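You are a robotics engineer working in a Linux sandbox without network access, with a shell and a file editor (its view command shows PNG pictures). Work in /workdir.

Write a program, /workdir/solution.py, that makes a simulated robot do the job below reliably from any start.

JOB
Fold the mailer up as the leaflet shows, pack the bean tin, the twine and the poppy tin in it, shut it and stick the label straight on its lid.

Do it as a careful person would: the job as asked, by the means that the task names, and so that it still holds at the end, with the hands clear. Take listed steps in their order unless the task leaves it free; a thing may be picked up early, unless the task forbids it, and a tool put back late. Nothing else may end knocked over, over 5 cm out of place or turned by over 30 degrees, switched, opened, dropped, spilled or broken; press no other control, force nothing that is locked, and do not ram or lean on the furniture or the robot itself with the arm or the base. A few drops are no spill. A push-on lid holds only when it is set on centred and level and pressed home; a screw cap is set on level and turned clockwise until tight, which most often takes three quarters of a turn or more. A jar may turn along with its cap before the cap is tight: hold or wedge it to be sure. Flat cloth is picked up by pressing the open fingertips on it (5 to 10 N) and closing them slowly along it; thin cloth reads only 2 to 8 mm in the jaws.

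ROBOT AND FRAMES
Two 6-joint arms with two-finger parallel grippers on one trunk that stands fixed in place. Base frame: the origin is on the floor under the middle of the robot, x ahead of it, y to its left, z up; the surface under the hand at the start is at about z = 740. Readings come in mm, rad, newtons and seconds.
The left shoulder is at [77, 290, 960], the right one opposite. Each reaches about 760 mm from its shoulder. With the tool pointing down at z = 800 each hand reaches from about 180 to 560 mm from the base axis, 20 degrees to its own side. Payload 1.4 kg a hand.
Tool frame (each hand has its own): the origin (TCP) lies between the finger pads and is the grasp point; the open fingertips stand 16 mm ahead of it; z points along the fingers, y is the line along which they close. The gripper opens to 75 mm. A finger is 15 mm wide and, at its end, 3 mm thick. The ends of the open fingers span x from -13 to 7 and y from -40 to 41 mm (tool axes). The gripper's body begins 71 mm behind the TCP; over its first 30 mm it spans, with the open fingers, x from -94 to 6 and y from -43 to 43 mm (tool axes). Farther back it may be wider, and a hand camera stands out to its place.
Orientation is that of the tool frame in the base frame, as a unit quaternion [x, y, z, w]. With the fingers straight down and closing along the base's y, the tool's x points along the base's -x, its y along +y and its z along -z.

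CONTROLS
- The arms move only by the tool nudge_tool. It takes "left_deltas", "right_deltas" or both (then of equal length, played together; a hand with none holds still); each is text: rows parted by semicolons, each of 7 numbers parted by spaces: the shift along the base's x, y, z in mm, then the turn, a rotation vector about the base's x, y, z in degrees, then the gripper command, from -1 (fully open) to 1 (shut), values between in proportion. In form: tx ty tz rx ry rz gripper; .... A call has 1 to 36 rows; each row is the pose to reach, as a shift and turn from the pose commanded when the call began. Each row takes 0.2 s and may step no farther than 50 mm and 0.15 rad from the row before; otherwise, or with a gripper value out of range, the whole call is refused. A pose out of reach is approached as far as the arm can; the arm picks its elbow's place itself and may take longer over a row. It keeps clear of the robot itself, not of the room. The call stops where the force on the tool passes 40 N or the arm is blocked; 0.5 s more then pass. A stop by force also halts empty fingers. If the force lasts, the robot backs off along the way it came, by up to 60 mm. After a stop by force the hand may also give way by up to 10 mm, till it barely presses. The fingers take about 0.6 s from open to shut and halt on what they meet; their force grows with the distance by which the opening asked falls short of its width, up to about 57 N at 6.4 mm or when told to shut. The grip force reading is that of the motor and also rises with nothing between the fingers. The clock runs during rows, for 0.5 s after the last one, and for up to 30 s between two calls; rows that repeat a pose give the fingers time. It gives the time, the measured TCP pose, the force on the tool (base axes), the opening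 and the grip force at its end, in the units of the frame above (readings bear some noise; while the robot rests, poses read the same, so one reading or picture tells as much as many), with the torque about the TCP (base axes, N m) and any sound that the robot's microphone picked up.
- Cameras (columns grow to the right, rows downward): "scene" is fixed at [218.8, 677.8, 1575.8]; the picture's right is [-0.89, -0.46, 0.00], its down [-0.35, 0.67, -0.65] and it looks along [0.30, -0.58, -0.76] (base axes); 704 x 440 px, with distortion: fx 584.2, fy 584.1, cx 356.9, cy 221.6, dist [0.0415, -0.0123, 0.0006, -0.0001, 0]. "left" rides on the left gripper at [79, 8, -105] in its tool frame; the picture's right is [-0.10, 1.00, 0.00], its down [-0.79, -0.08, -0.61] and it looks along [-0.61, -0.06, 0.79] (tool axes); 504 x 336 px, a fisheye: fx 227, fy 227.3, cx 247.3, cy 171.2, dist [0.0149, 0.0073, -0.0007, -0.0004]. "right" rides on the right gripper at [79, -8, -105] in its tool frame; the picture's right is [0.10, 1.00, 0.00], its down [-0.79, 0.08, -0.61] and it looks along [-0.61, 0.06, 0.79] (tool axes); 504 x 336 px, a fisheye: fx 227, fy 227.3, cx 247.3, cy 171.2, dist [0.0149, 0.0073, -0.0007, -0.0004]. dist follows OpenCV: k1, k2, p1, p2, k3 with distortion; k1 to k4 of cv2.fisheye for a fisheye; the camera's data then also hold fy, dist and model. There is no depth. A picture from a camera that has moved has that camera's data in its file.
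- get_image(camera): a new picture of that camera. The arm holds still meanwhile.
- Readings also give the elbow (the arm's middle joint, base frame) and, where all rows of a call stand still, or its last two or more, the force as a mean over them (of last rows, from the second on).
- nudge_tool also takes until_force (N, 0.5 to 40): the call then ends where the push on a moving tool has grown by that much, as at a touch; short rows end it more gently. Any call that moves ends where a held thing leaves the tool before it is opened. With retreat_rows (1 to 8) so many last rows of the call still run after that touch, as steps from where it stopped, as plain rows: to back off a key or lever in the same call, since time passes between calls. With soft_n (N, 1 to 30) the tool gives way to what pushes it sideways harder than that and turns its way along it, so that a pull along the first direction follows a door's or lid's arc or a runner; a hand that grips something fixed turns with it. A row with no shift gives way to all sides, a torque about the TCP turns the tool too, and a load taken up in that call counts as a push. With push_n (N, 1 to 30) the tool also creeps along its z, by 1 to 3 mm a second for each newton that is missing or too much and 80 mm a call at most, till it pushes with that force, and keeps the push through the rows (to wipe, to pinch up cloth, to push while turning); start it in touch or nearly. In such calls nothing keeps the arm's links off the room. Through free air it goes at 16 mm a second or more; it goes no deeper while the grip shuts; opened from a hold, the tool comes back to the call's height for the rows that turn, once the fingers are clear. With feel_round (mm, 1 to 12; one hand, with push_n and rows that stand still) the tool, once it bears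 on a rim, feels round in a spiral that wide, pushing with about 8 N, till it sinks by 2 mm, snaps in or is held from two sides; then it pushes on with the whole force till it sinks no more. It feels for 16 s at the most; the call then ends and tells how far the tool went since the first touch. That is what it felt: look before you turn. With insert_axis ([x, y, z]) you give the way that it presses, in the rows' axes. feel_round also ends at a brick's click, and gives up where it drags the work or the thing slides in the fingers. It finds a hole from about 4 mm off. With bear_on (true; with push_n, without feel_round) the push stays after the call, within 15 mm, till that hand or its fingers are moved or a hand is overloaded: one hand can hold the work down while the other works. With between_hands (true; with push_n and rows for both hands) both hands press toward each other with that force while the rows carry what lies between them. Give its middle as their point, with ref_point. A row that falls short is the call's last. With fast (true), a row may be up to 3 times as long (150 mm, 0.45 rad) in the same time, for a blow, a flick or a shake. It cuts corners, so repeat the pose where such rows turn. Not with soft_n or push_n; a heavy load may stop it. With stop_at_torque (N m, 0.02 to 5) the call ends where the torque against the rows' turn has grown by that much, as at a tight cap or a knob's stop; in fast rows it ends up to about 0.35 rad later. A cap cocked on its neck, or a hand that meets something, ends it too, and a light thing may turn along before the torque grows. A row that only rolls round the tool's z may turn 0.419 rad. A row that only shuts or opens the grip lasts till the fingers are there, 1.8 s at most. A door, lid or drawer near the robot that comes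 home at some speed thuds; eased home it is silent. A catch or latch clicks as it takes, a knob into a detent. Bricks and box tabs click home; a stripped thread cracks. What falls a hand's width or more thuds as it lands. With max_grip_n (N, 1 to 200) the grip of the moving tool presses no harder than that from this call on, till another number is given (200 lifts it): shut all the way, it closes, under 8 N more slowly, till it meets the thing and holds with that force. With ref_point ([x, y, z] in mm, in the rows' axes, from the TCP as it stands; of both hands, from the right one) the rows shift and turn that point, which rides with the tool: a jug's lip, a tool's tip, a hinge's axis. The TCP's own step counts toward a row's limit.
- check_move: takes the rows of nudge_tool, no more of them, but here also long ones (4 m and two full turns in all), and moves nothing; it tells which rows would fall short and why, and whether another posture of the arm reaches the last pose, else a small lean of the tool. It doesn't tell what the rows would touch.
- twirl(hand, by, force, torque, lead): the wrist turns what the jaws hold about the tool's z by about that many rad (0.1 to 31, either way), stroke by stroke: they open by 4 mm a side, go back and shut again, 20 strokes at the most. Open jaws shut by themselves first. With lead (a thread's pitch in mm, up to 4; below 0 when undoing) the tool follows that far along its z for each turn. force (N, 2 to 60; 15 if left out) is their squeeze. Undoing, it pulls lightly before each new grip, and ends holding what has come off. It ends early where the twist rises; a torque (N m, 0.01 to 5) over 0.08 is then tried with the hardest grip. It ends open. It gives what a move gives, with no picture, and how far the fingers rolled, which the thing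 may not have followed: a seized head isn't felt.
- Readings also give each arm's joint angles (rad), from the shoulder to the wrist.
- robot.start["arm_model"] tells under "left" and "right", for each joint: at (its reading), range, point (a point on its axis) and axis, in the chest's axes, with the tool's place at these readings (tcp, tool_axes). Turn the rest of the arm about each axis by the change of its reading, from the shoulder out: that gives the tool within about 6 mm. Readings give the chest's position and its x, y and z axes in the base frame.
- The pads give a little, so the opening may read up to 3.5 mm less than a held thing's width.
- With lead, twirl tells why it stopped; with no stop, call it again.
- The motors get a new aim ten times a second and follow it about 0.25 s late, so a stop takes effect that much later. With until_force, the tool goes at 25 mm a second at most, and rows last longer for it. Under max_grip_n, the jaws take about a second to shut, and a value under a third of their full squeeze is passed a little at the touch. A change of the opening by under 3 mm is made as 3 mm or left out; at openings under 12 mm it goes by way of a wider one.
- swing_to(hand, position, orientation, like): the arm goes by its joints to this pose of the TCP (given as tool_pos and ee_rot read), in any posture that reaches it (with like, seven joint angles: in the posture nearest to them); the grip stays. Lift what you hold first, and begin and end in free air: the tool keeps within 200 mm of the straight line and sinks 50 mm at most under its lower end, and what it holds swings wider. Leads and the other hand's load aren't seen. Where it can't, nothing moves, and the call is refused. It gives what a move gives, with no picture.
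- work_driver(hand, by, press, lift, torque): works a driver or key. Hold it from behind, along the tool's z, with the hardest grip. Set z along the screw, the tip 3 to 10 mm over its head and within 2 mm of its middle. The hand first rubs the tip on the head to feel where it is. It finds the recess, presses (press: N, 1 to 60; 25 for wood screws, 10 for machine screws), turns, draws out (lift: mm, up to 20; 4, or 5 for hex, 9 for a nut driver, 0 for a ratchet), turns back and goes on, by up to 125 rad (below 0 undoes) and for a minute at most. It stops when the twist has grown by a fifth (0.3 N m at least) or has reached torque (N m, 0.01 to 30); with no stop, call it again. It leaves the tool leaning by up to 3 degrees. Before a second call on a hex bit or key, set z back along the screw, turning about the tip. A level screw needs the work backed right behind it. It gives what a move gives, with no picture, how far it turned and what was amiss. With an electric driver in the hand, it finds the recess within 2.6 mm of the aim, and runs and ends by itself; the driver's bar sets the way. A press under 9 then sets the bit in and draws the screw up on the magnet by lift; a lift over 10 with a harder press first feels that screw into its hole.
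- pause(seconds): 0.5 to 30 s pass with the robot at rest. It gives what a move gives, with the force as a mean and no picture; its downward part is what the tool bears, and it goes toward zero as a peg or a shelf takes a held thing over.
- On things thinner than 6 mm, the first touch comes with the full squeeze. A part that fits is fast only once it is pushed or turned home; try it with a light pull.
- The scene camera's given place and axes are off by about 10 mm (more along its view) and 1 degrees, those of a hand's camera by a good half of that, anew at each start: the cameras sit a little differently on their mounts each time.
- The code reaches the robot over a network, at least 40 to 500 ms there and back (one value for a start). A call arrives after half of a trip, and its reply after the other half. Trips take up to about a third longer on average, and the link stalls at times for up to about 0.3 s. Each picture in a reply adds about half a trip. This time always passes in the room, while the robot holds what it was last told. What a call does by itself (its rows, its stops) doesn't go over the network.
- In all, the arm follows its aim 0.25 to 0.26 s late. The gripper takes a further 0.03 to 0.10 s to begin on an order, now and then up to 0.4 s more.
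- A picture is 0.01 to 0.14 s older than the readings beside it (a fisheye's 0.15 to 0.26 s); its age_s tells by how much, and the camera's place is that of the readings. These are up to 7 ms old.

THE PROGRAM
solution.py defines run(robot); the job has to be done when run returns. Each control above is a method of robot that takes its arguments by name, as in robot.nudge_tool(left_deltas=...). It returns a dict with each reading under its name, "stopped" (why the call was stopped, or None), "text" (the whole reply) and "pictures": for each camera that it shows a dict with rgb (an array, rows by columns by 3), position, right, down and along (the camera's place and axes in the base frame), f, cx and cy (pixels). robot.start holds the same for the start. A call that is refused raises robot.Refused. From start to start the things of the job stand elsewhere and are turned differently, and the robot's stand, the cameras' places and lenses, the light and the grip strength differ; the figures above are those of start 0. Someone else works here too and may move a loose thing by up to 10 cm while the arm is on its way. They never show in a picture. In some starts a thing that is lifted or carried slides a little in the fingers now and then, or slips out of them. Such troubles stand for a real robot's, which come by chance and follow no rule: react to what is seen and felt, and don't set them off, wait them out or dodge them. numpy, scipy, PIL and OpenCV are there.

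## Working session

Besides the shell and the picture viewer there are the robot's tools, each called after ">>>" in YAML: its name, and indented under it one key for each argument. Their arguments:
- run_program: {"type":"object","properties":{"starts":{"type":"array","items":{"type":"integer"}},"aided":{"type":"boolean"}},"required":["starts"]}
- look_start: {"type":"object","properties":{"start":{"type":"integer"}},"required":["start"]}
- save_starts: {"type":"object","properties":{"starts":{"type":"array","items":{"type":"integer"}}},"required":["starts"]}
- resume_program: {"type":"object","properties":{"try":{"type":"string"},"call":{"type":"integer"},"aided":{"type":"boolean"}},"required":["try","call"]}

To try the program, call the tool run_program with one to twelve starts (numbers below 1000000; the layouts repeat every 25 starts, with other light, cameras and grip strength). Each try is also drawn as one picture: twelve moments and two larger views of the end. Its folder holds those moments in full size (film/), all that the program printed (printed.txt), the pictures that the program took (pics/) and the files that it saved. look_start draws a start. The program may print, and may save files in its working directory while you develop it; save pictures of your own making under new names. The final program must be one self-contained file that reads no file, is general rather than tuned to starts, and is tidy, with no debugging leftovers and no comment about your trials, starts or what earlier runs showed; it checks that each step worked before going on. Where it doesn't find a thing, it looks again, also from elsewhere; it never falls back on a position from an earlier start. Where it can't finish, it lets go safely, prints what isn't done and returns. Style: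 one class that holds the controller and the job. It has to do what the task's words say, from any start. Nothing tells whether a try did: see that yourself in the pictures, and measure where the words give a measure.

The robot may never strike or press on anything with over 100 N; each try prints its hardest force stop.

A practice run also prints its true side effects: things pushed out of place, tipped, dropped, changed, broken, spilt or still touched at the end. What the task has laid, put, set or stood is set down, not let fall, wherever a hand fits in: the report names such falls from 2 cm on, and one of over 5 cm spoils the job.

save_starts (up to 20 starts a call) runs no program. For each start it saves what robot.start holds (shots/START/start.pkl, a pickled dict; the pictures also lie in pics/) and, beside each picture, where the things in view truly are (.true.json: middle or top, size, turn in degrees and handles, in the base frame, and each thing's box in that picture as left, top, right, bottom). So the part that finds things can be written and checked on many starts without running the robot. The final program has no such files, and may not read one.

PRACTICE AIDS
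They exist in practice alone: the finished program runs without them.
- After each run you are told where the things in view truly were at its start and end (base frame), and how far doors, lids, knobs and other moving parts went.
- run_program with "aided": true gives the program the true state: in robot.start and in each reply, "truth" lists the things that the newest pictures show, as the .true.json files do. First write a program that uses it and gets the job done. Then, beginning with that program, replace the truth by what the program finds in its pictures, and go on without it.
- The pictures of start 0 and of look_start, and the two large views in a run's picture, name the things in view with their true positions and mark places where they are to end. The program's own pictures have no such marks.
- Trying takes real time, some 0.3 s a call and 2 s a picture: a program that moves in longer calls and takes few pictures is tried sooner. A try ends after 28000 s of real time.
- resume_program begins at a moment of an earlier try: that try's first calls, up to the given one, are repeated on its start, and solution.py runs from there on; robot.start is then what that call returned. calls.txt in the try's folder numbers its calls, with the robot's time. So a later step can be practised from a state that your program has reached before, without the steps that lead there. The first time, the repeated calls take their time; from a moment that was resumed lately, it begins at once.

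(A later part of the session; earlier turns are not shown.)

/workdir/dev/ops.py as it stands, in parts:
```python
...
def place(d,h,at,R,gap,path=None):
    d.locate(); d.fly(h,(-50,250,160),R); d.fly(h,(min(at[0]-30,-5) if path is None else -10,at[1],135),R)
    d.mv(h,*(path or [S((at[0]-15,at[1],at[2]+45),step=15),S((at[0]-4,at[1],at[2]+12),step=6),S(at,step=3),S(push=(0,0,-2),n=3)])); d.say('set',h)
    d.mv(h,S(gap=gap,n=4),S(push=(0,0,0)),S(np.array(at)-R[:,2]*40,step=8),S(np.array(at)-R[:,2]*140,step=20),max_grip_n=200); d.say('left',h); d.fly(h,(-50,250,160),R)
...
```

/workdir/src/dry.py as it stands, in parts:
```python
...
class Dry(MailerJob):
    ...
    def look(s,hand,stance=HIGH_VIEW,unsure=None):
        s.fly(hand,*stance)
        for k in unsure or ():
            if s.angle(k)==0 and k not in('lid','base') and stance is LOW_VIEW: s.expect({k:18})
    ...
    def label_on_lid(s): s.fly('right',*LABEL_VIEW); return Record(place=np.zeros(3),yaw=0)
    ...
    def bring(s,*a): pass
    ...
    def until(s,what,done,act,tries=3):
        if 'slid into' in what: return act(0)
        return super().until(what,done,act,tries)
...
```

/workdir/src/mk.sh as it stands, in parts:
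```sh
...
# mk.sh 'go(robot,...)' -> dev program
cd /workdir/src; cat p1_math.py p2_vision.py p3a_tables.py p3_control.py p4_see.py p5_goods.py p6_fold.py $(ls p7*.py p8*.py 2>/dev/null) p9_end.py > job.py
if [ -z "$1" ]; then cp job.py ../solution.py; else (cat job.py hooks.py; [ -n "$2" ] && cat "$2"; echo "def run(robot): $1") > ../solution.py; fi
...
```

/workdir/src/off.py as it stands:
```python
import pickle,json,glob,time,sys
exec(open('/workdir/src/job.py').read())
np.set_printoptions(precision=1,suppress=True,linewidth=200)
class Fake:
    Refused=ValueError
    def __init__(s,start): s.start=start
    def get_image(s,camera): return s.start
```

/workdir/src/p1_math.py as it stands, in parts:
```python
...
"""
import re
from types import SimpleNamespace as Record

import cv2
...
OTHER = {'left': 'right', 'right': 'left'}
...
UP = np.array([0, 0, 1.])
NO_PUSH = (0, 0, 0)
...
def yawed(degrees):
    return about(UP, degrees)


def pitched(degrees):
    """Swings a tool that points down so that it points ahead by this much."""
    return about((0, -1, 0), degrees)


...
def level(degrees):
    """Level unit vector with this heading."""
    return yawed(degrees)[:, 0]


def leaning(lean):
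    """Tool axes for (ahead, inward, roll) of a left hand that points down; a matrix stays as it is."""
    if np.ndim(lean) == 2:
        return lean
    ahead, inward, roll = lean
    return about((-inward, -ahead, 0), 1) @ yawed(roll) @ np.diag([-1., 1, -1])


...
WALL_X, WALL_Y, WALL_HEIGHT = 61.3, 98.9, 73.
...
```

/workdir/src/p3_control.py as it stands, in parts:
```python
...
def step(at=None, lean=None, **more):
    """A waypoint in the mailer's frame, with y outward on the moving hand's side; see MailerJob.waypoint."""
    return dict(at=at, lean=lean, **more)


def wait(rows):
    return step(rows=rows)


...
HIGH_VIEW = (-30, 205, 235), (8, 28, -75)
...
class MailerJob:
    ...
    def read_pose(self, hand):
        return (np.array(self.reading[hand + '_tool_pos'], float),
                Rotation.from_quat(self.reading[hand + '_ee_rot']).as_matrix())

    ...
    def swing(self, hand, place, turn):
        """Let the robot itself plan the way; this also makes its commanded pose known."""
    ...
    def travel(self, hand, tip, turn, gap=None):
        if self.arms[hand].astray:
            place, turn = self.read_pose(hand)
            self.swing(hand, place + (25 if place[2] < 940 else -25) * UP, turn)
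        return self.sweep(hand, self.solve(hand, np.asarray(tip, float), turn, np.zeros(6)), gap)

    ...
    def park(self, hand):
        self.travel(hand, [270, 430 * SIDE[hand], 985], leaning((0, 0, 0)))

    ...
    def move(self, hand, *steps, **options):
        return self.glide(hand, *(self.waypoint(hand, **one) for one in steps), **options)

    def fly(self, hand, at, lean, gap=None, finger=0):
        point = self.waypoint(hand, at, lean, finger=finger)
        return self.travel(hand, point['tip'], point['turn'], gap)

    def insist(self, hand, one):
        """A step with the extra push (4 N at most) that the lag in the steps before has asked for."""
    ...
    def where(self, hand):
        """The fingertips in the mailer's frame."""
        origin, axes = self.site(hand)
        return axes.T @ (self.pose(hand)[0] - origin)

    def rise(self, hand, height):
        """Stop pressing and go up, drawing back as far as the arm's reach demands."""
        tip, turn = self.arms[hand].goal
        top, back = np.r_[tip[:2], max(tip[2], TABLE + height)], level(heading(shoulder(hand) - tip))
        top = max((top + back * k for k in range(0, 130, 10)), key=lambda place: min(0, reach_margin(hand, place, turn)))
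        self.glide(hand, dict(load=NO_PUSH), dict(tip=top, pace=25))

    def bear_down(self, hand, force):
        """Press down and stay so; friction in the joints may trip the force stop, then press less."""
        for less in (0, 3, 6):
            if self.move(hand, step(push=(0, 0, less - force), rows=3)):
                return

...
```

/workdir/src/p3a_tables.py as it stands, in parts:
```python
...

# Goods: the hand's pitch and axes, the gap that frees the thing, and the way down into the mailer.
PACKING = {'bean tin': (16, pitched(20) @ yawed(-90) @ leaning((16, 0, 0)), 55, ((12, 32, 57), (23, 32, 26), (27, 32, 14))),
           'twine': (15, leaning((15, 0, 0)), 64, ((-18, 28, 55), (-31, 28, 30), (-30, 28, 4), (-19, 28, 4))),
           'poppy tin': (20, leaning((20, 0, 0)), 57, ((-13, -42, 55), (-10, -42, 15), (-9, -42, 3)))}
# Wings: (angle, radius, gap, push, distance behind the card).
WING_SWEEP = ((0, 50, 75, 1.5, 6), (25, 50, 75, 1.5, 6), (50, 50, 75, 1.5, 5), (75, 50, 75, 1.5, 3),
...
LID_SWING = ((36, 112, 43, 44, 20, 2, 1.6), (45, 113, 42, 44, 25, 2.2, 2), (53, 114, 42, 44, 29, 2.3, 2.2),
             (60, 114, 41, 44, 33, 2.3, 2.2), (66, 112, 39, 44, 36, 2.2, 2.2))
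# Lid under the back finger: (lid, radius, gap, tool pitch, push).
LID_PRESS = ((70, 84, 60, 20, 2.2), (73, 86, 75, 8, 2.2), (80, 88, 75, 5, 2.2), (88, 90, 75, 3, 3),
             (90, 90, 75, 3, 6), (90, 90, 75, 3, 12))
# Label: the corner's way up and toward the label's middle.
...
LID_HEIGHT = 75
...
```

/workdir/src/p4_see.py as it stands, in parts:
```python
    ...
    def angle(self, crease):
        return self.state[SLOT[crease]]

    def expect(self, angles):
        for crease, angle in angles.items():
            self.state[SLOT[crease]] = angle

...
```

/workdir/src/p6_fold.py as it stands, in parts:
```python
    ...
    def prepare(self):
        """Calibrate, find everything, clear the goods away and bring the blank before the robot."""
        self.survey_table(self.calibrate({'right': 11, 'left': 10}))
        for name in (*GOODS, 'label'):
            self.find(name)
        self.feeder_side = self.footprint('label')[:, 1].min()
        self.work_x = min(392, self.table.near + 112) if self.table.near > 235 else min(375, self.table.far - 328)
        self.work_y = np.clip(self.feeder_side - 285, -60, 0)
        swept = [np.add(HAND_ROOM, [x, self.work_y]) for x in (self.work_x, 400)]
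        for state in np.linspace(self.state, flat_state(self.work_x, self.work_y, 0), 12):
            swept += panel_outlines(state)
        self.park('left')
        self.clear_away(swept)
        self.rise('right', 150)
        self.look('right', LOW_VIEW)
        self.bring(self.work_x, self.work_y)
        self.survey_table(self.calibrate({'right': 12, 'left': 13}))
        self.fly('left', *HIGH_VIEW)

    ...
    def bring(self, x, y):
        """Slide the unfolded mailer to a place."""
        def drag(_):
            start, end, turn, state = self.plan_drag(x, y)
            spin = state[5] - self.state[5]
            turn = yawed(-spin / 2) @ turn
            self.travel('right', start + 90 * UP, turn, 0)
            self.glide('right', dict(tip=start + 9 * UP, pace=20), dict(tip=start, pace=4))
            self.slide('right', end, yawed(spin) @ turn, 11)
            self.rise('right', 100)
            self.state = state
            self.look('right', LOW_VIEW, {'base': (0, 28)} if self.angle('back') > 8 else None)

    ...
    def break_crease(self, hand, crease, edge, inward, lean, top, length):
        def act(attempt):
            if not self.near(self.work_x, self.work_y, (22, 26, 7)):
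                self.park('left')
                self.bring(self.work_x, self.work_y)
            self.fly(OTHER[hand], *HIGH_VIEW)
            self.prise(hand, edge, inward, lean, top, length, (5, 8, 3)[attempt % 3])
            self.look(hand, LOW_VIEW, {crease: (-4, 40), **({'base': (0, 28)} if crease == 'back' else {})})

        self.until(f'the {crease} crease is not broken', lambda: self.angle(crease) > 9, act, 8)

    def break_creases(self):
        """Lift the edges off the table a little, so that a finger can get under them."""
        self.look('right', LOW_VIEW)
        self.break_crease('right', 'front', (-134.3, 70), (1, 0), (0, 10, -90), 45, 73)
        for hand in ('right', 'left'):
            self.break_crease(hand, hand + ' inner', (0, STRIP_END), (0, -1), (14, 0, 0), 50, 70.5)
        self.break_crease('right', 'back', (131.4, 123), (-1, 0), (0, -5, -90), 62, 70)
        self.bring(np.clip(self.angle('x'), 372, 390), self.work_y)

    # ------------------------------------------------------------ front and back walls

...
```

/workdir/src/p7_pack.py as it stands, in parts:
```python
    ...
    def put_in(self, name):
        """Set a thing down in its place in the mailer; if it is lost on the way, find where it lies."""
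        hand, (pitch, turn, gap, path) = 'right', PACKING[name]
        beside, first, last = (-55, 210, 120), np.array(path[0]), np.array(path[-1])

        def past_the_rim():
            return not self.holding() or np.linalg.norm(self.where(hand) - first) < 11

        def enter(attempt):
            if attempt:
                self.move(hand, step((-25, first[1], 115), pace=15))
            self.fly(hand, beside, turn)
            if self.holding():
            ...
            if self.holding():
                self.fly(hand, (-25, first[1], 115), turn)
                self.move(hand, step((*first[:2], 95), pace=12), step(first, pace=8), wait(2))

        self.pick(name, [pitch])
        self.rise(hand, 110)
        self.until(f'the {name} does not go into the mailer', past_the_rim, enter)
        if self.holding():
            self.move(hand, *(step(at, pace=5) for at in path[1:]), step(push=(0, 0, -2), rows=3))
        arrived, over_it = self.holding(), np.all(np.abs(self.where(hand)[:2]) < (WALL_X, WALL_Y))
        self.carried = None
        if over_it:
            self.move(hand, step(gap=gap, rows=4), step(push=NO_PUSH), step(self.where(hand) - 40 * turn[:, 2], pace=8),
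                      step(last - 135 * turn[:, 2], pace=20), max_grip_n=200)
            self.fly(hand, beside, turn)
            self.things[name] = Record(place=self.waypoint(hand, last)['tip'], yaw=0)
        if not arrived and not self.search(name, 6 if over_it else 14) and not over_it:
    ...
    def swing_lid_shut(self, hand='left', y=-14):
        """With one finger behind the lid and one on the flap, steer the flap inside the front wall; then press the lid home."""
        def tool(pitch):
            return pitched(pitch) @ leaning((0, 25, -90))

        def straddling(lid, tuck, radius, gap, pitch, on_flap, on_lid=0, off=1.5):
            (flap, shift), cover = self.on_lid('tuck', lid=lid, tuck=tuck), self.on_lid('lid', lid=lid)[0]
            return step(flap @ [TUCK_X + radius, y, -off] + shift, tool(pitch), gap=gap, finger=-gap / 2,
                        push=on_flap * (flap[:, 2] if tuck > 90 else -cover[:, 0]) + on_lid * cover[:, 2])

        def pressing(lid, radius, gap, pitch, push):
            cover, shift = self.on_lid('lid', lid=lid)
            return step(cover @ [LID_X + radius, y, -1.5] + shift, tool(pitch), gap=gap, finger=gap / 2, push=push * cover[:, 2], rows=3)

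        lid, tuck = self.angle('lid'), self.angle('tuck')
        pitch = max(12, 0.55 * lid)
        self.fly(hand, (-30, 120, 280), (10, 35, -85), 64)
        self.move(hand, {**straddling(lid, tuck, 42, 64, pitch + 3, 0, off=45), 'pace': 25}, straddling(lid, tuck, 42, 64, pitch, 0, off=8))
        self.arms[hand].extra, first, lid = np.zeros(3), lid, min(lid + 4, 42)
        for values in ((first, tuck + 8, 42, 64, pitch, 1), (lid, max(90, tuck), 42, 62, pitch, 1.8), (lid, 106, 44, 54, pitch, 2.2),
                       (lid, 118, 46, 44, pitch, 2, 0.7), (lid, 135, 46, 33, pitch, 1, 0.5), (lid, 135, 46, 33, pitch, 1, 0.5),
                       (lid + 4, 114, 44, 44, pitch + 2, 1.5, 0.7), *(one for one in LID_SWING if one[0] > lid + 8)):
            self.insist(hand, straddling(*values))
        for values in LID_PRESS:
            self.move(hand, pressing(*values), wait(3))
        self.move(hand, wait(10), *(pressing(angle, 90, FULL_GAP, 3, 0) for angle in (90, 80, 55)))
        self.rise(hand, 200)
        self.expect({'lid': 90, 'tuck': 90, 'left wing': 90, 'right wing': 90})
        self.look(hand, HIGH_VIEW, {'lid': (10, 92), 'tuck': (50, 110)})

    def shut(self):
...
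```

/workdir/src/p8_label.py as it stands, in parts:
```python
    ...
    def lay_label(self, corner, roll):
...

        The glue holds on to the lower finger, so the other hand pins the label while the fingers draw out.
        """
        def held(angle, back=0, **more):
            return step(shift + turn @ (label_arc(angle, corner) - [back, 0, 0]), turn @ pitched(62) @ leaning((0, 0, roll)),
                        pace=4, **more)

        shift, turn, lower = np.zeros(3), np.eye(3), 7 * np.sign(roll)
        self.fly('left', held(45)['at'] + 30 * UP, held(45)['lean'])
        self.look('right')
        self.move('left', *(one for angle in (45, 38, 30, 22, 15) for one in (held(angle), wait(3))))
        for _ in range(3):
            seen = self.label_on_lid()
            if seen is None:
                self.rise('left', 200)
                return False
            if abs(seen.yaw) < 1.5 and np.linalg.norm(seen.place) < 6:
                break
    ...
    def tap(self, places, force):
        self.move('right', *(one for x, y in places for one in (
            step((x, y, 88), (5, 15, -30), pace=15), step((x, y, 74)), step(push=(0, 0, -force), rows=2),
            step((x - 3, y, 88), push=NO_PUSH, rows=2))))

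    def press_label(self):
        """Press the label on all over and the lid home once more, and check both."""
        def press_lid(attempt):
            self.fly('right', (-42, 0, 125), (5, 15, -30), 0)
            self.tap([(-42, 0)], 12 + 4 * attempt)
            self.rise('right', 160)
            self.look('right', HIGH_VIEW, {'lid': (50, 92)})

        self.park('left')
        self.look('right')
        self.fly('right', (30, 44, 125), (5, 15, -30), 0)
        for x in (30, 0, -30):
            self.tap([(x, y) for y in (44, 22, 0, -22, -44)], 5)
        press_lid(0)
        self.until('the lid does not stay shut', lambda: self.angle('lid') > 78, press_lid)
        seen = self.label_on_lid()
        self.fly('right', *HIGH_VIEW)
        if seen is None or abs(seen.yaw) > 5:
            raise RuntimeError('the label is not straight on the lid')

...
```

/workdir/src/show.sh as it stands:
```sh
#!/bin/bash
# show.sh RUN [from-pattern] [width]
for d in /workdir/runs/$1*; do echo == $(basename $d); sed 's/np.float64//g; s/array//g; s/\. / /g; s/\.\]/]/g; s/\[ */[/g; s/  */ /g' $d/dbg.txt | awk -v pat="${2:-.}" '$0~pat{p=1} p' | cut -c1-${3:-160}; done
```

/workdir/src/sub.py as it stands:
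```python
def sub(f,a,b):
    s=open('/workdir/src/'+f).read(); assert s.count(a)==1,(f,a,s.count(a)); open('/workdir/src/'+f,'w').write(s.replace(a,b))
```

```bash
cd /workdir/src; sed -n 215,424p p6_fold.py
```

```text
        self.expect({'base': 0})
        self.look('right', HIGH_VIEW, {'back': (0, 40)})
        self.until('the front wall does not stand', lambda: self.angle('front') > 54, self.fold_front_wall)
        self.rise('left', 150)

    def raise_back_wall(self):
        """The other hand holds the end of the side strip, where the lid passes clear of it."""
        self.fly('left', (-30, 215, 150), (10, 15, 0), 52)
        self.hold_down('left', (-6, 198), (8, 12, 0), 18, 52, 100)
        self.expect({'left inner': 0})
        self.look('right', HIGH_VIEW, {'back': (0, 40)})
        self.until('the back wall does not stand', lambda: self.angle('back') > 81, self.fold_back_wall)
        self.rise('left', 100)
        self.expect({'left inner': 13})
        self.fly('left', *HIGH_VIEW)

    def hold_front_wall(self, hand, y=None):
        """Hold the mailer by its front wall, and that wall upright, at a place where the other arm reaches all round."""
        x, y = 388, self.work_y if y is None else y

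        def carry(_):
            self.carry(hand, x, y, 0, 3)
            self.bear_down(hand, 12)
            self.look(OTHER[hand])

        if self.holder == hand:
            return
        self.release_front_wall()
        self.holder, top = hand, on_panel('front', [-128, 55, 0], front=self.angle('front'))[0]
        self.fly(hand, (-70, 190, 170), (0, 15, -80), 50)
        self.fly(hand, (top, 55, 115), (1.5, 20, -90))
        self.move(hand, step((top, 55, 52), pace=12), step((-WALL_X - 1, 55, 48), pace=5, gap=0), wait(4), max_grip_n=40)
        self.anchor(hand)
        self.bear_down(hand, 12)
        self.expect({'front': 90})
        self.look(OTHER[hand], HIGH_VIEW, {'front': (50, 100)})
        self.until('the mailer cannot be slid into place', lambda: self.near(x, y, (12, 20, 4)), carry)

    def release_front_wall(self, unsure=None):
        hand, self.holder = self.holder, None
        if hand:
            self.move(hand, step(push=NO_PUSH, rows=2), step(gap=55, rows=4), max_grip_n=200)
            self.rise(hand, 125)
            self.look(hand, HIGH_VIEW, {'front': (50, 100), **(unsure or {})})

    # ------------------------------------------------------------ ears

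    def fold_ear(self, hand, wall, force):
        """Sweep an ear round, low down, till it nearly lies on its wall."""
        ear, sign, stand = wall + '_ear', 1 if wall == 'back' else -1, self.angle(wall)
        first = self.angle(f'{hand} {ear}') if self.angle(f'{hand} {ear}') > 10 else min(-8, self.angle(f'{hand} {ear}'))
        path = [(first, *EAR_SWEEP[wall][0][1:]), *(one for one in EAR_SWEEP[wall] if one[0] > first)]

        def against(angle, off, lean, push=force):
            give = np.interp(angle, [90, 150], [0, 10]) if wall == 'back' and push else 0
            turn, shift = panel(ear, **{wall: max(stand - give, min(stand, 62)), ear: angle})
            radius = WALL_X + np.interp(angle, [30, 120], [16, 26])
            return step(turn @ [sign * radius, 132, -off] + shift, lean, push=turn[:, 2] * push)

        start = against(min(first, 0), path[0][1] + (20 if wall == 'back' else 12), None)['at']
        self.fly(hand, (-30, 220, 170), (10, 20, 0), 0)
        self.fly(hand, start + [0, 70, 50], path[0][2])
        self.move(hand, step(start + [0, 45, 5], pace=15), step(start), wait(2))
        self.move(hand, *(one for values in path for one in (against(*values), wait(3))), wait(8))
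        jammed = np.linalg.norm((self.pose(hand)[0] - self.arms[hand].goal[0])[:2]) > 14
        out = against(75, 16, None)['at']
        self.move(hand, *(against(*values, 0) for values in EAR_SWEEP[wall][-2:2:-1]), step(out),
                  step(out - 80 * leaning(EAR_SWEEP[wall][3][2])[:, 2], pace=20),
                  step((-30, 200, 170), (10, 20, EAR_SWEEP[wall][3][2][2]), pace=30))
        self.expect({f'{hand} {ear}': 88})
        self.look(hand, HIGH_VIEW, {f'{hand} {ear}': (-30, 110), wall: (55, 100)})
        if jammed:
            self.expect({f'{hand} {ear}': min(50, self.angle(f'{hand} {ear}'))})

    def fold_ears(self):
        def act(attempt):
            if attempt:
                self.release_front_wall()
            self.hold_front_wall(OTHER[hand])
            self.fold_ear(hand, wall, 1.8 + 1.2 * attempt)

        for hand in ('left', 'right'):
            for wall in ('front', 'back'):
                self.until(f'the {hand} {wall} ear is not in', lambda: self.angle(f'{hand} {wall}_ear') > 55, act)

    def square_back_wall(self, hand):
        """Nudge the back wall upright; a side wall only rolls over ears that stand square."""
        def nudge(attempt):
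            behind = self.behind_back_wall
            self.reach_behind_lid(hand)
            self.move(hand, *(behind(angle, 215, off, lean, 1 + attempt / 2) for angle, off, lean in BACK_SWEEP[2:5]), wait(3))
            self.move(hand, behind(80, 215, 16, (10, 62, 10), 0), behind(65, 215, 20, (15, 65, 15), 0),
                      behind(65, 239, 20, (15, 50, 10), 0, y=150))
            self.look(hand, HIGH_VIEW, {'back': (60, 100), 'lid': (-10, 30)})

        self.until('the back wall leans out', lambda: self.angle('back') > 84, nudge)

    # ------------------------------------------------------------ side walls

    def raise_strip(self, hand):
        """Hook the strip by its end and swing it up, which sets the side wall's bottom crease."""
        def swung(angle, lean=None, push=0.):
            return step(on_panel('outer', [ROLL_X, 233, 0], outer=angle), lean, pace=10 if push else 20,
                        push=panel('outer', outer=angle)[0][:, 2] * push - [0, bool(push) and angle < 30, 0])

        self.fly(hand, (-30, 220, 170), (10, 20, 0), 0)
        self.fly(hand, (ROLL_X, 262, 60), (5, 35, 0))
        self.move(hand, step((ROLL_X, 260, 15)), step((ROLL_X, 258, 3), pace=4), step((ROLL_X, 240, 3), push=(0, -2, 0), rows=4))
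        self.move(hand, *(swung(angle, (5 + angle / 9, 35 - angle / 9, 0), 0.8) for angle in (8, 20, 35, 50, 65, 80, 95, 110)), wait(3))
        self.move(hand, *(swung(angle) for angle in (90, 70, 50)), step((ROLL_X, 230, 90), (10, 55, 0), pace=20))
        self.expect({hand + ' outer': 44, hand + ' inner': 19})

    def roll_strip(self, hand):
        """Iron the strip over the ears with the pad of the upper finger, top crease first."""
        def ironing(outer, top, inner, radius, lean, gap, push, drag=0.5, off=2):
            turn, shift = panel('inner', outer=outer, top=top, inner=inner)
            return step(turn @ [ROLL_X, INNER_Y + radius, -off] + shift, (np.interp(lean, [25, 55], [20, 12]), lean, 0),
                        gap=gap, finger=-gap / 2, push=push * (turn[:, 2] + drag * turn[:, 1]))

        self.fly(hand, (ROLL_X, 230, 90), (10, 55, 0))
        self.move(hand, ironing(43, 1, 25, 15, 55, 10, 0, off=25))
        self.move(hand, *(one for values in ROLL_PATH for one in (ironing(*values), wait(3))))

    def seat_strip(self, hand):
        """Squeeze the rolled wall and rock it; True once the tabs have clicked into the base.

        Tilting the hand out lifts the inner side, so that its tabs pass over the base; tilting it in drives them down.
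        """
        self.clicks = 0
        for _ in range(6):
            self.move(hand, step((ROLL_X, 95.5, 32), (20, 3, 0), push=(0, 0, -2), rows=3), step(gap=0, rows=3), max_grip_n=14)
            width = self.opening(hand)
            if width > 12:
                self.move(hand, step((ROLL_X, 96, 34), (20, 13, 0), push=NO_PUSH, rows=6), wait(2), max_grip_n=35)
            for lean in (4, -2, -6, -10):
                if width < 20 and self.clicks < 2 and (lean > 0 or self.opening(hand) < 14):
                    self.move(hand, step((ROLL_X, 95.5, 31), (20, lean, 0), push=(0, 0, -8), rows=4), wait(2), max_grip_n=30)
            self.move(hand, step(push=NO_PUSH, rows=2), step(gap=30, rows=3), max_grip_n=200)
            if self.clicks:
                break
        self.move(hand, step((ROLL_X - 10, 95.5, 120), (20, 3, 0), pace=20))
        return self.clicks > 0

    def press_ridge(self, hand):
        """Draw a bent strip upright by its ridge and press that down on the ears, which sets the top crease."""
        def on_ridge(outer, top, inward, down, off=1.5):
            return step(on_panel('top', [ROLL_X, INNER_Y, 0], outer=outer, top=top) + [0, 1, off], RIDGE_LEAN,
                        push=(0, -inward, -down), rows=2)

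        start = self.angle(hand + ' outer')
        self.fly(hand, on_ridge(start, 38, 0, 0, 70)['at'], RIDGE_LEAN, 0)
        self.move(hand, on_ridge(start, 38, 0, 0, 14), on_ridge(start, 38, 1.5, 2), wait(2))
        self.move(hand, *(one for outer in (60, 70, 80, 90) if outer > start for one in (on_ridge(outer, 42, 3, 3), wait(2))))
        self.move(hand, on_ridge(90, 60, 4, 10), on_ridge(90, 88, 4, 20), wait(8))
        self.move(hand, on_ridge(90, 70, 2, 3), *(on_ridge(outer, 52, 0, 1) for outer in (78, 66, 55)), on_ridge(55, 52, 0, 0, 70))

    def straddle_strip(self, hand):
        """Push a bent strip upright with one finger and close the other on its inner side."""
        def astride(outer, radius, lean, gap, push, off=1.5):
            turn, shift = panel('outer', outer=outer)
            return step(turn @ [ROLL_X, WALL_Y + radius, -off] + shift, (15, lean, 0), gap=gap, finger=gap / 2, push=push * turn[:, 2])

        self.fly(hand, (ROLL_X, 175, 75), (15, 55, 0), FULL_GAP, FULL_GAP / 2)
        self.move(hand, astride(50, 58, 55, FULL_GAP, 0, 22))
        self.move(hand, *(one for values in STRADDLE_PATH for one in (astride(*values), wait(3))))

    def roll_wall(self, hand):
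        def bend():
            return self.angle(hand + ' top') + self.angle(hand + ' inner')

        def look():
            self.look(hand, HIGH_VIEW, {hand + ' outer': (0, 92), hand + ' inner': (0, 110), 'back': (60, 100)})

        def lift(_):
            self.raise_strip(hand)
            look()

        def act(_):
            self.until(f'the {hand} strip does not rise', lambda: self.angle(hand + ' outer') > 30, lift)
            self.square_back_wall(hand)
            self.fly(hand, (-30, 220, 170), (10, 20, 0), 0)
            if bend() < 60:
                self.roll_strip(hand)
            elif self.angle(hand + ' outer') > 75:
                self.fly(hand, (ROLL_X - 10, 95.5, 120), (20, 3, 0), 34)
            else:
                self.press_ridge(hand)
                self.straddle_strip(hand)
            if self.seat_strip(hand):
                self.locked = {**self.locked, **{f'{hand} {crease}': angle for crease, angle in ROLLED.items()}}
                self.locked.update(front=90, back=89.5)
                self.expect(self.locked)
            else:
                self.expect({hand + ' outer': 51, hand + ' top': 40, hand + ' inner': 70})
                look()
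                if self.angle(hand + ' outer') > 75:
                    self.expect({f'{hand} {crease}': angle for crease, angle in ROLLED.items()})

        self.until(f'the {hand} wall is not rolled', lambda: hand + ' outer' in self.locked, act, 4)
        self.fly(hand, *HIGH_VIEW)

    def roll_right_wall(self):
        self.hold_front_wall('left')
        self.roll_wall('right')

    def roll_left_wall(self):
        self.hold_front_wall('right', min(self.work_y, self.feeder_side - 360))
        self.roll_wall('left')
        self.carry('right', 390, -35, 0, 3)
        self.release_front_wall()
```

```bash
cd /workdir/src; for s in 0 1 4 5 6 9 10; do ./show.sh 094_start$s 'Linner=(1|2)' 120 | awk '/MARK break/{exit} /grip r|LOOK r|>>|==/{print}' | sed 's/ F \[/ F[/; s/| off: |//' ; done
```

```text
== 094_start0
244 LOOK r 604 0.99 back=1 base=3 | off: x-2 | 
249 grip r [102 121 0] err [-0 -2 -2] op 75 F[6 -3 16] back=3
251 grip r [102 120 -1] err [2 -2 -2] op 72 F[7 -3 15] tilt=1
259 LOOK r 569 0.97 back=16 base=17 | off: x-4 | 
== 094_start1
214 grip r [97 124 -2] err [8 -1 -1] op 72 F[8 -1 17] Rbe=2
215 grip r [98 124 -2] err [11 -1 -1] op 72 F[6 1 16] 
222 LOOK r 635 0.97 back=2 base=2 | off: x-2 | 
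227 grip r [103 119 -2] err [0 -3 -3] op 75 F[5 -1 16] back=2
230 grip r [101 120 -3] err [3 -3 -3] op 66 F[6 -3 14] yaw=2 tilt=0
231 grip r [97 119 -2] err [-0 -1 -1] op 75 F[3 -0 17] Rbe=4 y=-44 tilt=2
233 grip r [98 119 -3] err [3 -0 -1] op 72 F[8 -3 17] tilt=0
240 LOOK r 635 0.97 back=2 base=3 | off: x-2 | 
247 grip r [97 121 -3] err [3 -3 -3] op 71 F[6 -3 16] tilt=0
248 grip r [98 121 -3] err [6 -2 -3] op 70 F[7 -2 16] back=4
255 LOOK r 606 0.95 back=16 base=17 | off: x-4 | 
264 LOOK r 598 0.94 base=0 | off: x-2 y+2 | 
== 094_start4
256 LOOK r 593 0.98 back=14 base=14 | off: x-2 | 
268 LOOK r 614 0.96 base=-0  
== 094_start5
265 LOOK r 546 0.99 back=2 base=3  
270 grip r [103 123 -0] err [-1 -2 -3] op 75 F[6 -2 16] back=2
272 grip r [104 123 -2] err [2 -2 -3] op 72 F[6 -3 14] tilt=1
275 grip r [98 123 -0] err [0 -0 -2] op 75 F[6 -1 15] tilt=3
277 grip r [98 122 -2] err [3 -1 -2] op 72 F[7 -3 15] tilt=0
284 LOOK r 571 0.99 back=4 base=5 | off: x-2 | 
289 grip r [95 121 2] err [-1 -2 -3] op 75 F[6 -3 15] Rbe=0 back=5
292 grip r [98 121 -0] err [8 -2 -4] op 66 F[5 -3 14] 
293 grip r [98 121 -0] err [9 -2 -4] op 63 F[8 -3 13] 
294 grip r [96 121 -0] err [10 -2 -3] op 58 F[6 -3 14] 
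295 grip r [95 121 -0] err [10 -2 -4] op 54 F[7 -2 14] 
299 grip r [88 121 -0] err [9 -1 -2] op 66 F[6 -2 15] back=2 tilt=1
300 grip r [87 121 -0] err [10 -1 -2] op 61 F[2 -0 14] back=0
301 grip r [86 121 -0] err [11 -1 -2] op 58 F[8 -3 14] 
302 grip r [85 121 -0] err [11 -1 -2] op 55 F[7 -3 15] 
309 LOOK r 522 0.99 back=2 base=2 | off: x-1 | 
314 grip r [98 120 -1] err [-0 -2 -3] op 75 F[5 -2 14] back=3
316 grip r [98 120 -2] err [3 -2 -3] op 72 F[6 -4 15] tilt=1
324 LOOK r 509 0.98 back=16 base=16 | off: x-4 | 
336 LOOK r 496 0.93 base=0  
== 094_start6
257 grip r [100 125 -1] err [5 -1 -2] op 66 F[7 -1 16] Rbe=2
258 grip r [95 125 -0] err [-0 0 -2] op 74 F[4 -1 16] Rbe=0
268 LOOK r 615 0.95 back=2 base=3  
273 grip r [102 120 -0] err [-0 -2 -3] op 75 F[7 -2 16] back=3
278 grip r [96 120 -0] err [-0 -0 -0] op 74 F[5 -2 16] x=393
279 grip r [96 119 -1] err [0 -1 -1] op 74 F[5 -2 17] front=25
280 grip r [98 120 -2] err [4 0 -1] op 71 F[3 -1 16] front=23 x=396
281 grip r [96 120 -2] err [5 -0 -1] op 65 F[9 -2 16] tilt=1
289 LOOK r 570 0.94 back=16 base=16 | off: x-4 | 
== 094_start9
228 LOOK r 589 0.98 back=14 base=14 | off: x-3 | 
== 094_start10
233 LOOK r 620 0.96 back=2 base=2 | off: y+2 | 
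238 grip r [108 122 -0] err [-2 0 -6] op 75 F[7 -3 15] back=2
240 grip r [107 121 -1] err [-1 0 -6] op 72 F[9 -4 16] x=387
248 grip r [92 120 0] err [8 -1 -2] op 64 F[-1 2 15] back=0 tilt=0
249 grip r [92 121 1] err [10 -1 -2] op 62 F[8 -3 16] 
250 grip r [89 120 0] err [9 -1 -2] op 56 F[5 -1 16] 
251 grip r [88 120 0] err [10 -1 -2] op 53 F[8 -2 16] 
258 LOOK r 624 0.97 back=2 base=2 | off: y+3 | 
263 grip r [97 124 -0] err [-2 -0 -1] op 75 F[4 -3 17] back=2
265 grip r [97 123 -1] err [0 -1 -1] op 72 F[8 -5 17] tilt=0
273 LOOK r 602 0.96 back=17 base=0 | off: y+2 | 
```

```bash
cd /workdir/src; cat p5_goods.py | sed -n 95,171p; cat dry.py | head -50
```

```text
    def free_place(self, name, outlines, cost):
        """The best place within easy reach where a thing is clear of all else."""
        points = map_points()
        x, y = points[..., 0], points[..., 1]
        reach = np.linalg.norm(points[..., :2] - shoulder('right')[:2], axis=-1)
        allowed = ((reach > 250) & (reach < 528) & (y < -60) & (y > self.table.right + 40)
                   & (x > max(self.table.near + 45, 290)) & (x < self.table.far - 50))
        crowding = np.maximum(0, 48 - self.distance_map(name, outlines))
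        return points.reshape(-1, 3)[np.where(allowed, cost(points) + 30 * crowding, np.inf).argmin()]

    def draw_nearer(self, name):
        """Slide a thing to a free place nearer by with the fingertips on its top."""
        start, turn = self.things[name].place, self.drag_pose(name)
        free = self.distance_map(name)

        def cost(points):
            passing = [sample(free, ((start + (points - start) * part)[..., :2] - MAP_CORNER)[..., ::-1] / MAP_CELL)
                       for part in (0.3, 0.5, 0.75)]
            return (np.linalg.norm(points - [430, -320, TABLE], axis=-1) + 0.5 * np.linalg.norm(points - start, axis=-1)
                    + 6 * np.maximum(0, 40 - np.min(passing, axis=0)))

        goal, top = self.free_place(name, [], cost), GOODS[name][:, 2].max() * UP
        touch = level(heading(start - shoulder('right'))) * (-14 if name == 'twine' else 0) + top
        self.travel('right', start + touch + 25 * UP - 45 * turn[:, 2], turn, 0)
        self.glide('right', dict(tip=start + touch + 12 * UP), dict(tip=start + touch, pace=4))
        self.slide('right', goal + touch, turn, 9)
        self.rise('right', 90)
        self.things[name].place = goal

    def holding(self):
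        return 40 < self.opening('right') < 60

    def pick(self, name, pitches):
        """Take a thing by its sides and lift it."""
        for _ in range(7):
            turn = self.hover(name, pitches)
            if turn is None:
                self.draw_nearer(name)
                continue
            tip = self.things[name].place + 4 * UP
            self.glide('right', dict(tip=tip + 45 * UP, turn=turn, pace=20), dict(tip=tip + 22 * UP, pace=6), {})
            drift = (self.pose('right')[0] - self.arms['right'].goal[0]) * [0.6, 0.6, 0]
            self.glide('right', dict(tip=tip - drift, pace=4), dict(gap=0, rows=6), max_grip_n=22)
            if self.holding():
                self.glide('right', dict(tip=tip + 38 * UP))
            if self.holding():
                self.carried = name, turn
                return
            self.glide('right', dict(gap=FULL_GAP, rows=4), dict(tip=tip + 60 * UP), max_grip_n=200)
        raise RuntimeError(f'the {name} cannot be picked up')

    def set_aside(self, outlines=()):
        """Set the thing in the hand down at a free place; if it is lost on the way, find where it lies."""
        (name, turn), self.carried = self.carried, None
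        goal = self.free_place(name, outlines, lambda points: np.linalg.norm(points - [560, -380, TABLE], axis=-1))
        above = np.r_[goal[:2], self.arms['right'].goal[0][2]]
        self.glide('right', dict(tip=above, turn=yawed(-heading(turn[:, 2])) @ turn, pace=20))
        if self.holding():
            self.glide('right', dict(tip=goal + 12 * UP, pace=6), dict(tip=goal + 2 * UP, pace=3), dict(load=-2 * UP, rows=2))
            self.things[name] = Record(place=goal, yaw=0)
        lost = not self.holding()
        self.glide('right', dict(gap=68, rows=4), dict(load=NO_PUSH), dict(tip=goal + 60 * UP, pace=15), max_grip_n=200)
        if lost:
            self.rise('right', 220)
            self.find(name)

    def clear_away(self, outlines):
        """Set the goods that lie within these outlines, or awkwardly, down beside them."""
        zone = drawn(outlines)
        for attempt in range(8):
            in_the_way = [name for name in GOODS if (drawn([self.footprint(name, 4)]) & zone).any()
                          or attempt < 3 and self.grasp(name, [12]) is None]
            if not in_the_way:
                return
            self.pick(min(in_the_way, key=lambda name: np.linalg.norm(self.things[name].place - shoulder('right'))), (16, 23, 30))
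            self.set_aside(outlines)
        raise RuntimeError('the goods cannot be cleared away')
exec(open('/workdir/src/off.py').read())
import traceback
class DryRobot:
    Refused=ValueError
    def __init__(s,start): s.start=dict(start); s.r=dict(start,text='',stopped=None); s.n=0; s.rows=0
    def set(s,h,p,R): s.r=dict(s.r); s.r[h+'_tool_pos']=p; s.r[h+'_ee_rot']=Rotation.from_matrix(R).as_quat(); return s.r
    def nudge_tool(s,**k):
        h='left' if 'left_deltas' in k else 'right'; rows=k[h+'_deltas'].split(';'); v=np.array(rows[-1].split(),float); s.n+=1; s.rows+=len(rows)
        s.r[h+'_opening']=48 if v[6]>0.99 else (1-v[6])*37.5; s.r[h+'_grip_force']=12; s.r['text']='click click'
        p0,R0=s.job.arms[h].sent; s.poses+=[(p0+w[:3],rotation(np.radians(w[3:6]))@R0,w[6]) for w in (np.array(r.split(),float) for r in rows)]
        a=s.job.arms[h]; return s.set(h,*forward(h,a.joints))
    def swing_to(s,hand,position,orientation,like): return s.set(hand,np.array(position),Rotation.from_quat(orientation).as_matrix())
class Dry(MailerJob):
    def __init__(s,x,y,yaw=0):
        super().__init__(DryRobot(pickle.load(open('/workdir/shots/1/start.pkl','rb')))); s.robot.job=s; s.state=flat_state(x,y,yaw); s.bad={}; s.log=[]
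        s.table=Record(near=210,right=-404,far=720); s.work_x,s.work_y,s.feeder_side=x,y,300
    def flag(s,kind,v):
        tag=[f.name for f in traceback.extract_stack() if f.name not in('flag','solve','play','glide','move','sweep','travel','fly','<lambda>','<genexpr>','insist')][-1]
        s.bad[tag,kind]=max(v,s.bad.get((tag,kind),0))
    def solve(s,hand,tip,turn,motion):
        m=reach_margin(hand,tip,turn)
        if m<0.06:
            t=within_reach(hand,tip,turn); d=np.degrees(np.linalg.norm(rotvec(t@turn.T))); j=inverse(hand,tip-turn@TIP,turn)[0]; k=np.minimum(j-JOINT_LOW,JOINT_HIGH-j)
            s.flag(hand[0]+(' tilt' if d else ' j%d'%(k.argmin()+1) if k.min()<=m+1e-6 else ' span'),d or -m*100)
        p=tip-turn@TIP; t=(clear_of_trunk(p,turn)[0]-p)[0]
        if t>0: s.flag(hand[0]+' trunk',t)
        return inverse(hand,p,turn)[0] if m<-0.25 and not d else super().solve(hand,tip,turn,motion)
    def look(s,hand,stance=HIGH_VIEW,unsure=None):
        s.fly(hand,*stance)
        for k in unsure or ():
            if s.angle(k)==0 and k not in('lid','base') and stance is LOW_VIEW: s.expect({k:18})
    def find(s,name): pass
    def see(s,c): return None
    def label_on_lid(s): s.fly('right',*LABEL_VIEW); return Record(place=np.zeros(3),yaw=0)
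    def spot(s,v,name): return s.things[name]
    def search(s,*a): return True
    def bring(s,*a): pass
    def carry(s,hand,x,y,yaw,press): super().carry(hand,x+s.off[0],y+s.off[1],yaw+s.off[2],press)
    def until(s,what,done,act,tries=3):
        if 'slid into' in what: return act(0)
        return super().until(what,done,act,tries)
    def seat_strip(s,hand):
        super().seat_strip(hand); s.seats+=1; return s.seats%2==0
    def fold_ear(s,hand,wall,f):
        super().fold_ear(hand,wall,f); s.expect({'back':70} if wall=='back' else {})
    def square_back_wall(s,hand):
        try: super().square_back_wall(hand)
        except RuntimeError: s.expect({'back':87})
    def play(s,hand,plan,**o):
        tag=[f.name for f in traceback.extract_stack() if f.name not in('flag','solve','play','glide','move','sweep','travel','fly','<lambda>','<genexpr>','insist','look','until')][-1]
```

```bash
cd /workdir/src; python3 - <<'E'
from sub import sub
sub('p3_control.py','''            place, turn = self.read_pose(hand)
            self.swing(hand, place + (25 if place[2] < 940 else -25) * UP, turn)
''','''            place, axes = self.read_pose(hand)
            with suppress(self.robot.Refused):
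                self.swing(hand, place + (25 if place[2] < 940 else -25) * UP, axes)
''')
sub('p1_math.py','''import re
from types''','''import re
from contextlib import suppress
from types''')
sub('p6_fold.py','''        def drag(_):
            start, end''','''        def drag(attempt):
            if not attempt:
                self.park('left')
            start, end''')
sub('p6_fold.py','''                self.park('left')
                self.bring(self.work_x, self.work_y)
            self.fly(OTHER''','''                self.bring(self.work_x, self.work_y)
            self.fly(OTHER''')
sub('p6_fold.py','''> 9, act, 8)''','''> 9, act, 14)''')
sub('p6_fold.py','''        self.bring(np.clip(self.angle('x'), 372, 390), self.work_y)
''','''        self.bring(np.clip(self.angle('x'), 372, 390), self.work_y)
        self.fly('left', *HIGH_VIEW)
''')
sub('p3a_tables.py','''# Goods: the hand's pitch and axes, the gap that frees the thing, and the way down into the mailer.
PACKING = {'bean tin': (16, pitched(20) @ yawed(-90) @ leaning((16, 0, 0)), 55, ((12, 32, 57), (23, 32, 26), (27, 32, 14))),
           'twine': (15, leaning((15, 0, 0)), 64, ((-18, 28, 55), (-31, 28, 30), (-30, 28, 4), (-19, 28, 4))),
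           'poppy tin': (20, leaning((20, 0, 0)), 57, ((-13, -42, 55), (-10, -42, 15), (-9, -42, 3)))}
''','''# Goods: the hand's pitch and heading, the gap that frees the thing, and the way down into the mailer (place, tilt).
# The twine shoves the bean tin against the back wall, which leaves room for the tuck flap.
PACKING = {'bean tin': (16, -90, 55, ((12, 32, 57, 20), (23, 32, 26, 20), (27, 32, 14, 20))),
           'twine': (15, 0, 64, ((-18, 28, 55, 0), (-31, 28, 30, 0), (-30, 28, 9, 0), (-18, 28, 10, 5), (-6, 28, 10, 7),
                                 (-6, 28, 10, 7), (-13, 28, 4, 2))),
           'poppy tin': (20, 0, 57, ((-13, -42, 55, 0), (-10, -42, 15, 0), (-9, -42, 3, 0)))}
''')
sub('p3a_tables.py','''LID_PRESS = ((70, 84, 60, 20, 2.2), (73, 86, 75, 8, 2.2), (80, 88, 75, 5, 2.2), (88, 90, 75, 3, 3),
             (90, 90, 75, 3, 6), (90, 90, 75, 3, 12))''','''LID_PRESS = ((73, 80, 44, 22, 4), (77, 80, 60, 12, 4.5), (82, 81, 75, 6, 4.5), (88, 83, 75, 3, 4.5),
             (90, 85, 75, 3, 7), (90, 85, 75, 3, 12))''')
sub('p7_pack.py','''        hand, (pitch, turn, gap, path) = 'right', PACKING[name]
        beside, first, last = (-55, 210, 120), np.array(path[0]), np.array(path[-1])
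''','''        hand, (pitch, yaw, gap, way) = 'right', PACKING[name]
        path = [step(np.array(at, float), pitched(tilt) @ yawed(yaw) @ leaning((pitch, 0, 0)), pace=5) for *at, tilt in way]
        beside, first, last, turn = (-55, 210, 120), path[0]['at'], path[-1]['at'], path[0]['lean']
''')
sub('p7_pack.py','''*(step(at, pace=5) for at in path[1:]), step(push''','''*path[1:], step(push''')
sub('p7_pack.py','''        lid, tuck = self.angle('lid'), self.angle('tuck')
        pitch = max(12, 0.55 * lid)
''','''        lid, tuck = self.angle('lid'), self.angle('tuck')
        pitch, upright = max(12, 0.55 * lid), lid < 28
        if not upright:
            self.fly(OTHER[hand], (80, 200, 110), (-5, 55, 10), 0)
            self.move(OTHER[hand], step((80, 110, 66), (-8, 58, 10), pace=20), step((78, 16, 58)), step((WALL_X + 5, 16, 58), pace=3))
''')
sub('p7_pack.py','''(lid + 4, 114, 44, 44, pitch + 2, 1.5, 0.7), *(one for one in LID_SWING if one[0] > lid + 8)):
            self.insist(hand, straddling(*values))
''','''(lid + 4, 114, 44, 44, pitch + 2, 1.5, 0.7)):
            self.insist(hand, straddling(*values))
        for values in (one for one in LID_SWING if one[0] > lid + 8):
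            self.insist(hand, straddling(*values))
            if upright and 40 < values[0] < 60:
                self.state[:2] -= LID_DRAG / 2 * level(self.angle('yaw'))[:2]
''')
sub('p7_pack.py','''        self.rise(hand, 200)
        self.expect({'lid': 90''','''        self.rise(hand, 200)
        if not upright:
            self.move(OTHER[hand], step((85, 16, 58)), step((85, 130, 80), pace=20), step((40, 230, 140), pace=30))
        self.expect({'lid': 90''')
sub('p3a_tables.py','''# Lid under the back finger''','''LID_DRAG = 14       # how far an upright lid draws the mailer along
# Lid under the back finger''')
sub('p8_label.py','''        self.fly('left', held(45)['at'] + 30 * UP, held(45)['lean'])
''','''        self.move('left', step(held(45)['at'] + 30 * UP, held(45)['lean'], pace=35), wait(1))
''')
sub('p8_label.py','''        def press_lid(attempt):
            self.fly('right', (-42, 0, 125), (5, 15, -30), 0)
            self.tap([(-42, 0)], 12 + 4 * attempt)
            self.rise('right', 160)
            self.look('right', HIGH_VIEW, {'lid': (50, 92)})

''','''        def shut_by_touch(force):
            self.move('right', step((-42, 0, 95)), step((-42, 0, 74), pace=6))
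            self.bear_down('right', force)
            height = self.where('right')[2]
            self.move('right', step((-45, 0, 95), push=NO_PUSH, rows=3))
            return height < LID_HEIGHT + 6

''')
sub('p8_label.py','''        press_lid(0)
        self.until('the lid does not stay shut', lambda: self.angle('lid') > 78, press_lid)
        seen = self.label_on_lid()
        self.fly('right', *HIGH_VIEW)
''','''        home = any(shut_by_touch(force) for force in (12, 18, 24))
        self.rise('right', 160)
        seen = self.label_on_lid()
        self.look('right', HIGH_VIEW, {'lid': (50, 92)})
        if not home or self.angle('lid') < 76:
            raise RuntimeError('the lid is not quite shut')
''')
E
./mk.sh; sed -n 50,90p dry.py; cat p4_see.py | sed -n 1,120p
```

```text
        tag=[f.name for f in traceback.extract_stack() if f.name not in('flag','solve','play','glide','move','sweep','travel','fly','<lambda>','<genexpr>','insist','look','until')][-1]
        s.robot.poses=[]; other=s.arms[OTHER[hand]]; ok=super().play(hand,plan,**o)
        s.log.append((tag,hand,s.robot.poses,(*other.sent,1-2*other.gap/FULL_GAP),[j for j,*_ in plan],other.joints,s.state.copy())); return ok
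    def pick(s,name,p): s.travel('right',[480,-330,780],leaning((p[0],0,0)),0)
def dry(x,y,yaw=0,label=(456,367,2),skip=1,off=(0,0,0)):
    d=Dry(x,y,yaw); d.off=off; d.seats=0; d.things={n:Record(place=np.array([480,-330,740.]),yaw=0) for n in GOODS}; d.things['label']=Record(place=np.array([*label[:2],740.]),yaw=label[2])
    if skip>1: d.expect({k:90 for k in PARTS[1:]})
    for n,f in d.stages()[skip:]: f()
    print((x,y,yaw) if skip==1 else (label,d.plan_label_grip()),d.robot.n,d.robot.rows,'; '.join('%s %s %.0f'%(*k,v) for k,v in d.bad.items()))
    return d
if __name__=='__main__':
    for a in((361,-40),(380,0),(380,-60,3),(400,-30,3)): dry(*a)
    for L in [(602,398,-27),(456,309,31),(385,418,-32),(370,376,35),(303,336,-33),(300,300,0),(300,460,35),(300,460,-35),(300,300,35),(600,460,-36),(330,330,-10)]: dry(390,-30,0,L,10)
    # ------------------------------------------------------------ seeing

    def arm_spheres(self, hand):
        """Balls (x, y, z, radius) that cover an arm."""
        place, turn, points, _ = chain(hand, self.read_joints(hand)[0])
        links = np.vstack([np.linspace(points[k], points[k + 1], 6) for k in (1, 2, 3)])
        half = self.opening(hand) / 2
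        parts = np.array([(-44, 0, -140, 45), (-44, 0, -85, 62), (-20, 0, -35, 28 + half / 2), (0, half, 0, 16),
                          (0, -half, 0, 16), (85, 0, -113, 30), (35, 0, -116, 20)])
        return np.vstack([np.c_[links, np.full(len(links), 55)], np.c_[place + parts[:, :3] @ turn.T, parts[:, 3]]])

    def camera_pose(self, sight, calibration):
        values = calibration[UNKNOWNS[sight.camera]]
        if sight.camera == 'scene':
            return sight.given[0] + values[:3], rotation(values[3:]) @ sight.given[1]
        return hand_camera(sight.camera, values, *true_pose(sight.camera, values, *sight.given))

    def see(self, camera):
        """A new picture with its colour layers and the camera's pose."""
        picture = self.robot.get_image(camera=camera)['pictures'][camera]
        if self.casts.get(camera) is None:
            self.casts[camera] = colour_cast(picture['rgb'])
        view = Record(camera=camera, lens={key: picture[key] for key in ('model', 'dist', 'f', 'fy', 'cx', 'cy')},
                      **colour_layers(picture['rgb'], 0 if self.casts[camera] is None else self.casts[camera]))
        if camera == 'scene':
            left, _, right = np.linalg.svd(np.column_stack([picture[key] for key in ('right', 'down', 'along')]))
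            view.given, view.doubt = (np.array(picture['position'], float), left @ right), (1, 0.001)
        else:
            view.given = self.read_joints(camera)
            view.doubt = (4, 0.012) if self.arms[camera].load.any() else (1, 0.003)
        view.usable = usable_part(view)
        view.arms = np.vstack([self.arm_spheres(hand) for hand in HANDS if hand != camera])
        view.eye, view.axes = self.camera_pose(view, self.calibration)
        return view

    def angle(self, crease):
        return self.state[SLOT[crease]]

    def expect(self, angles):
        for crease, angle in angles.items():
            self.state[SLOT[crease]] = angle

    def estimate(self, views, unsure):
        """Fit the mailer to pictures; `unsure` gives the range of the creases that may have changed much."""
        state = self.state.copy()
        spread = np.r_[12, 12, 0.7, 0.6, 0.6, 4, 0.3, np.full(len(PARTS) - 1, 4.)]
        spread[[SLOT[hand + ' top'] for hand in HANDS]] = 0.3
        for crease in unsure:
            spread[SLOT[crease]] = 10
        for crease, angle in self.locked.items():
            state[SLOT[crease]], spread[SLOT[crease]] = angle, 0.2
        for reaches in ((12, 7), (7, 4, 3)):
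            for crease, (low, high) in unsure.items():
                trials = np.tile(state, (int((high - low) / 4) + 2, 1))
                trials[1:, SLOT[crease]] = np.linspace(low, high, len(trials) - 1)
                if crease == 'base':
                    trials[:, SLOT['back']] = np.maximum(trials[:, SLOT['back']], trials[:, SLOT['base']])
                often_hidden = crease.endswith(('ear', 'wing'))
                state = best_state(views, trials, 0.4 * often_hidden * np.abs(trials[:, SLOT[crease]] - self.angle(crease)))
            fit = fit_edges(views, state, spread, reaches)
            state = fit.state
        return fit

    def look(self, hand, stance=HIGH_VIEW, unsure=None):
        """Find the mailer's place and folds anew, if need be from elsewhere and all over the table."""
        unsure = {crease: span for crease, span in (unsure or {}).items() if crease not in self.locked}
        for where in (stance, FRONT_VIEW, HIGH_VIEW):
            self.fly(hand, *where)
            views = [self.see(camera) for camera in (hand, OTHER[hand], 'scene')]
            fit, known = self.estimate(views, unsure), self.state
            for view in (views[0], views[2]):
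                if fit.share < 0.55:
                    self.state = search_table(view, known, range(-60, 61, 5))
                    fit = max(fit, self.estimate(views, unsure), key=lambda one: one.found)
            self.state = known
            if fit.share >= 0.55 and fit.found > 40:
                self.state = fit.state
                return
        raise RuntimeError('the mailer cannot be made out')

    # ------------------------------------------------------------ calibration on the flat mailer

    def misfit(self, sight, calibration):
        """Weighted gap between where the model puts a camera and where its picture of the blank does."""
        x, y, yaw = calibration[sight.blank]
        eye, axes = self.camera_pose(sight, calibration)
        return sight.weight @ np.r_[eye - [x, y, 0] - yawed(yaw) @ sight.eye, rotvec(axes @ (yawed(yaw) @ sight.axes).T)]

    def measure_blank(self, view):
        """The camera's pose as the outline of the flat blank tells it."""
        view.doubt = 20, 0.08
        fit = fit_edges([view], self.state, np.zeros(len(SLOT)), (20, 14, 9, 5, 3, 3))
        if fit.share < 0.7:
            seen = search_table(view, self.state, range(-12, 13, 3))
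            turn = yawed(self.state[5] - seen[5])
            view.eye, view.axes = self.state[:3] + turn @ (view.eye - seen[:3]), turn @ view.axes
            fit = fit_edges([view], self.state, np.zeros(len(SLOT)), (20, 14, 9, 5, 3, 3))
        return fit

    def learn(self, view):
        """Add a picture of the flat blank to the calibration."""
        fit = self.measure_blank(view)
        if fit.share < 0.7 or fit.found < 60:
            return False
        view, back = corrected(view, fit.camera), yawed(-self.state[5])
        cover = fit.camera_cover + np.diag([0.4] * 3 + [0.0015] * 3) ** 2
        sight = Record(camera=view.camera, given=view.given, blank=len(self.guess) - np.array([3, 2, 1]),
                       eye=back @ (view.eye - [*self.state[:2], 0]), axes=back @ view.axes,
                       weight=np.linalg.cholesky(np.linalg.inv(cover)).T)
        sight.columns = np.r_[UNKNOWNS[view.camera], sight.blank]
        nudges = np.diag(self.guess_size)[sight.columns] / 100
        sight.slopes = np.column_stack([self.misfit(sight, self.calibration + nudge) - self.misfit(sight, self.calibration - nudge)
                                        for nudge in nudges]) * 50
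        self.sights.append(sight)
        self.adjust()
        return True

    def adjust(self):
        """Robust least squares over all sights for both arms, the scene camera and the blank's places."""
        for forgiving in (False, True):
```

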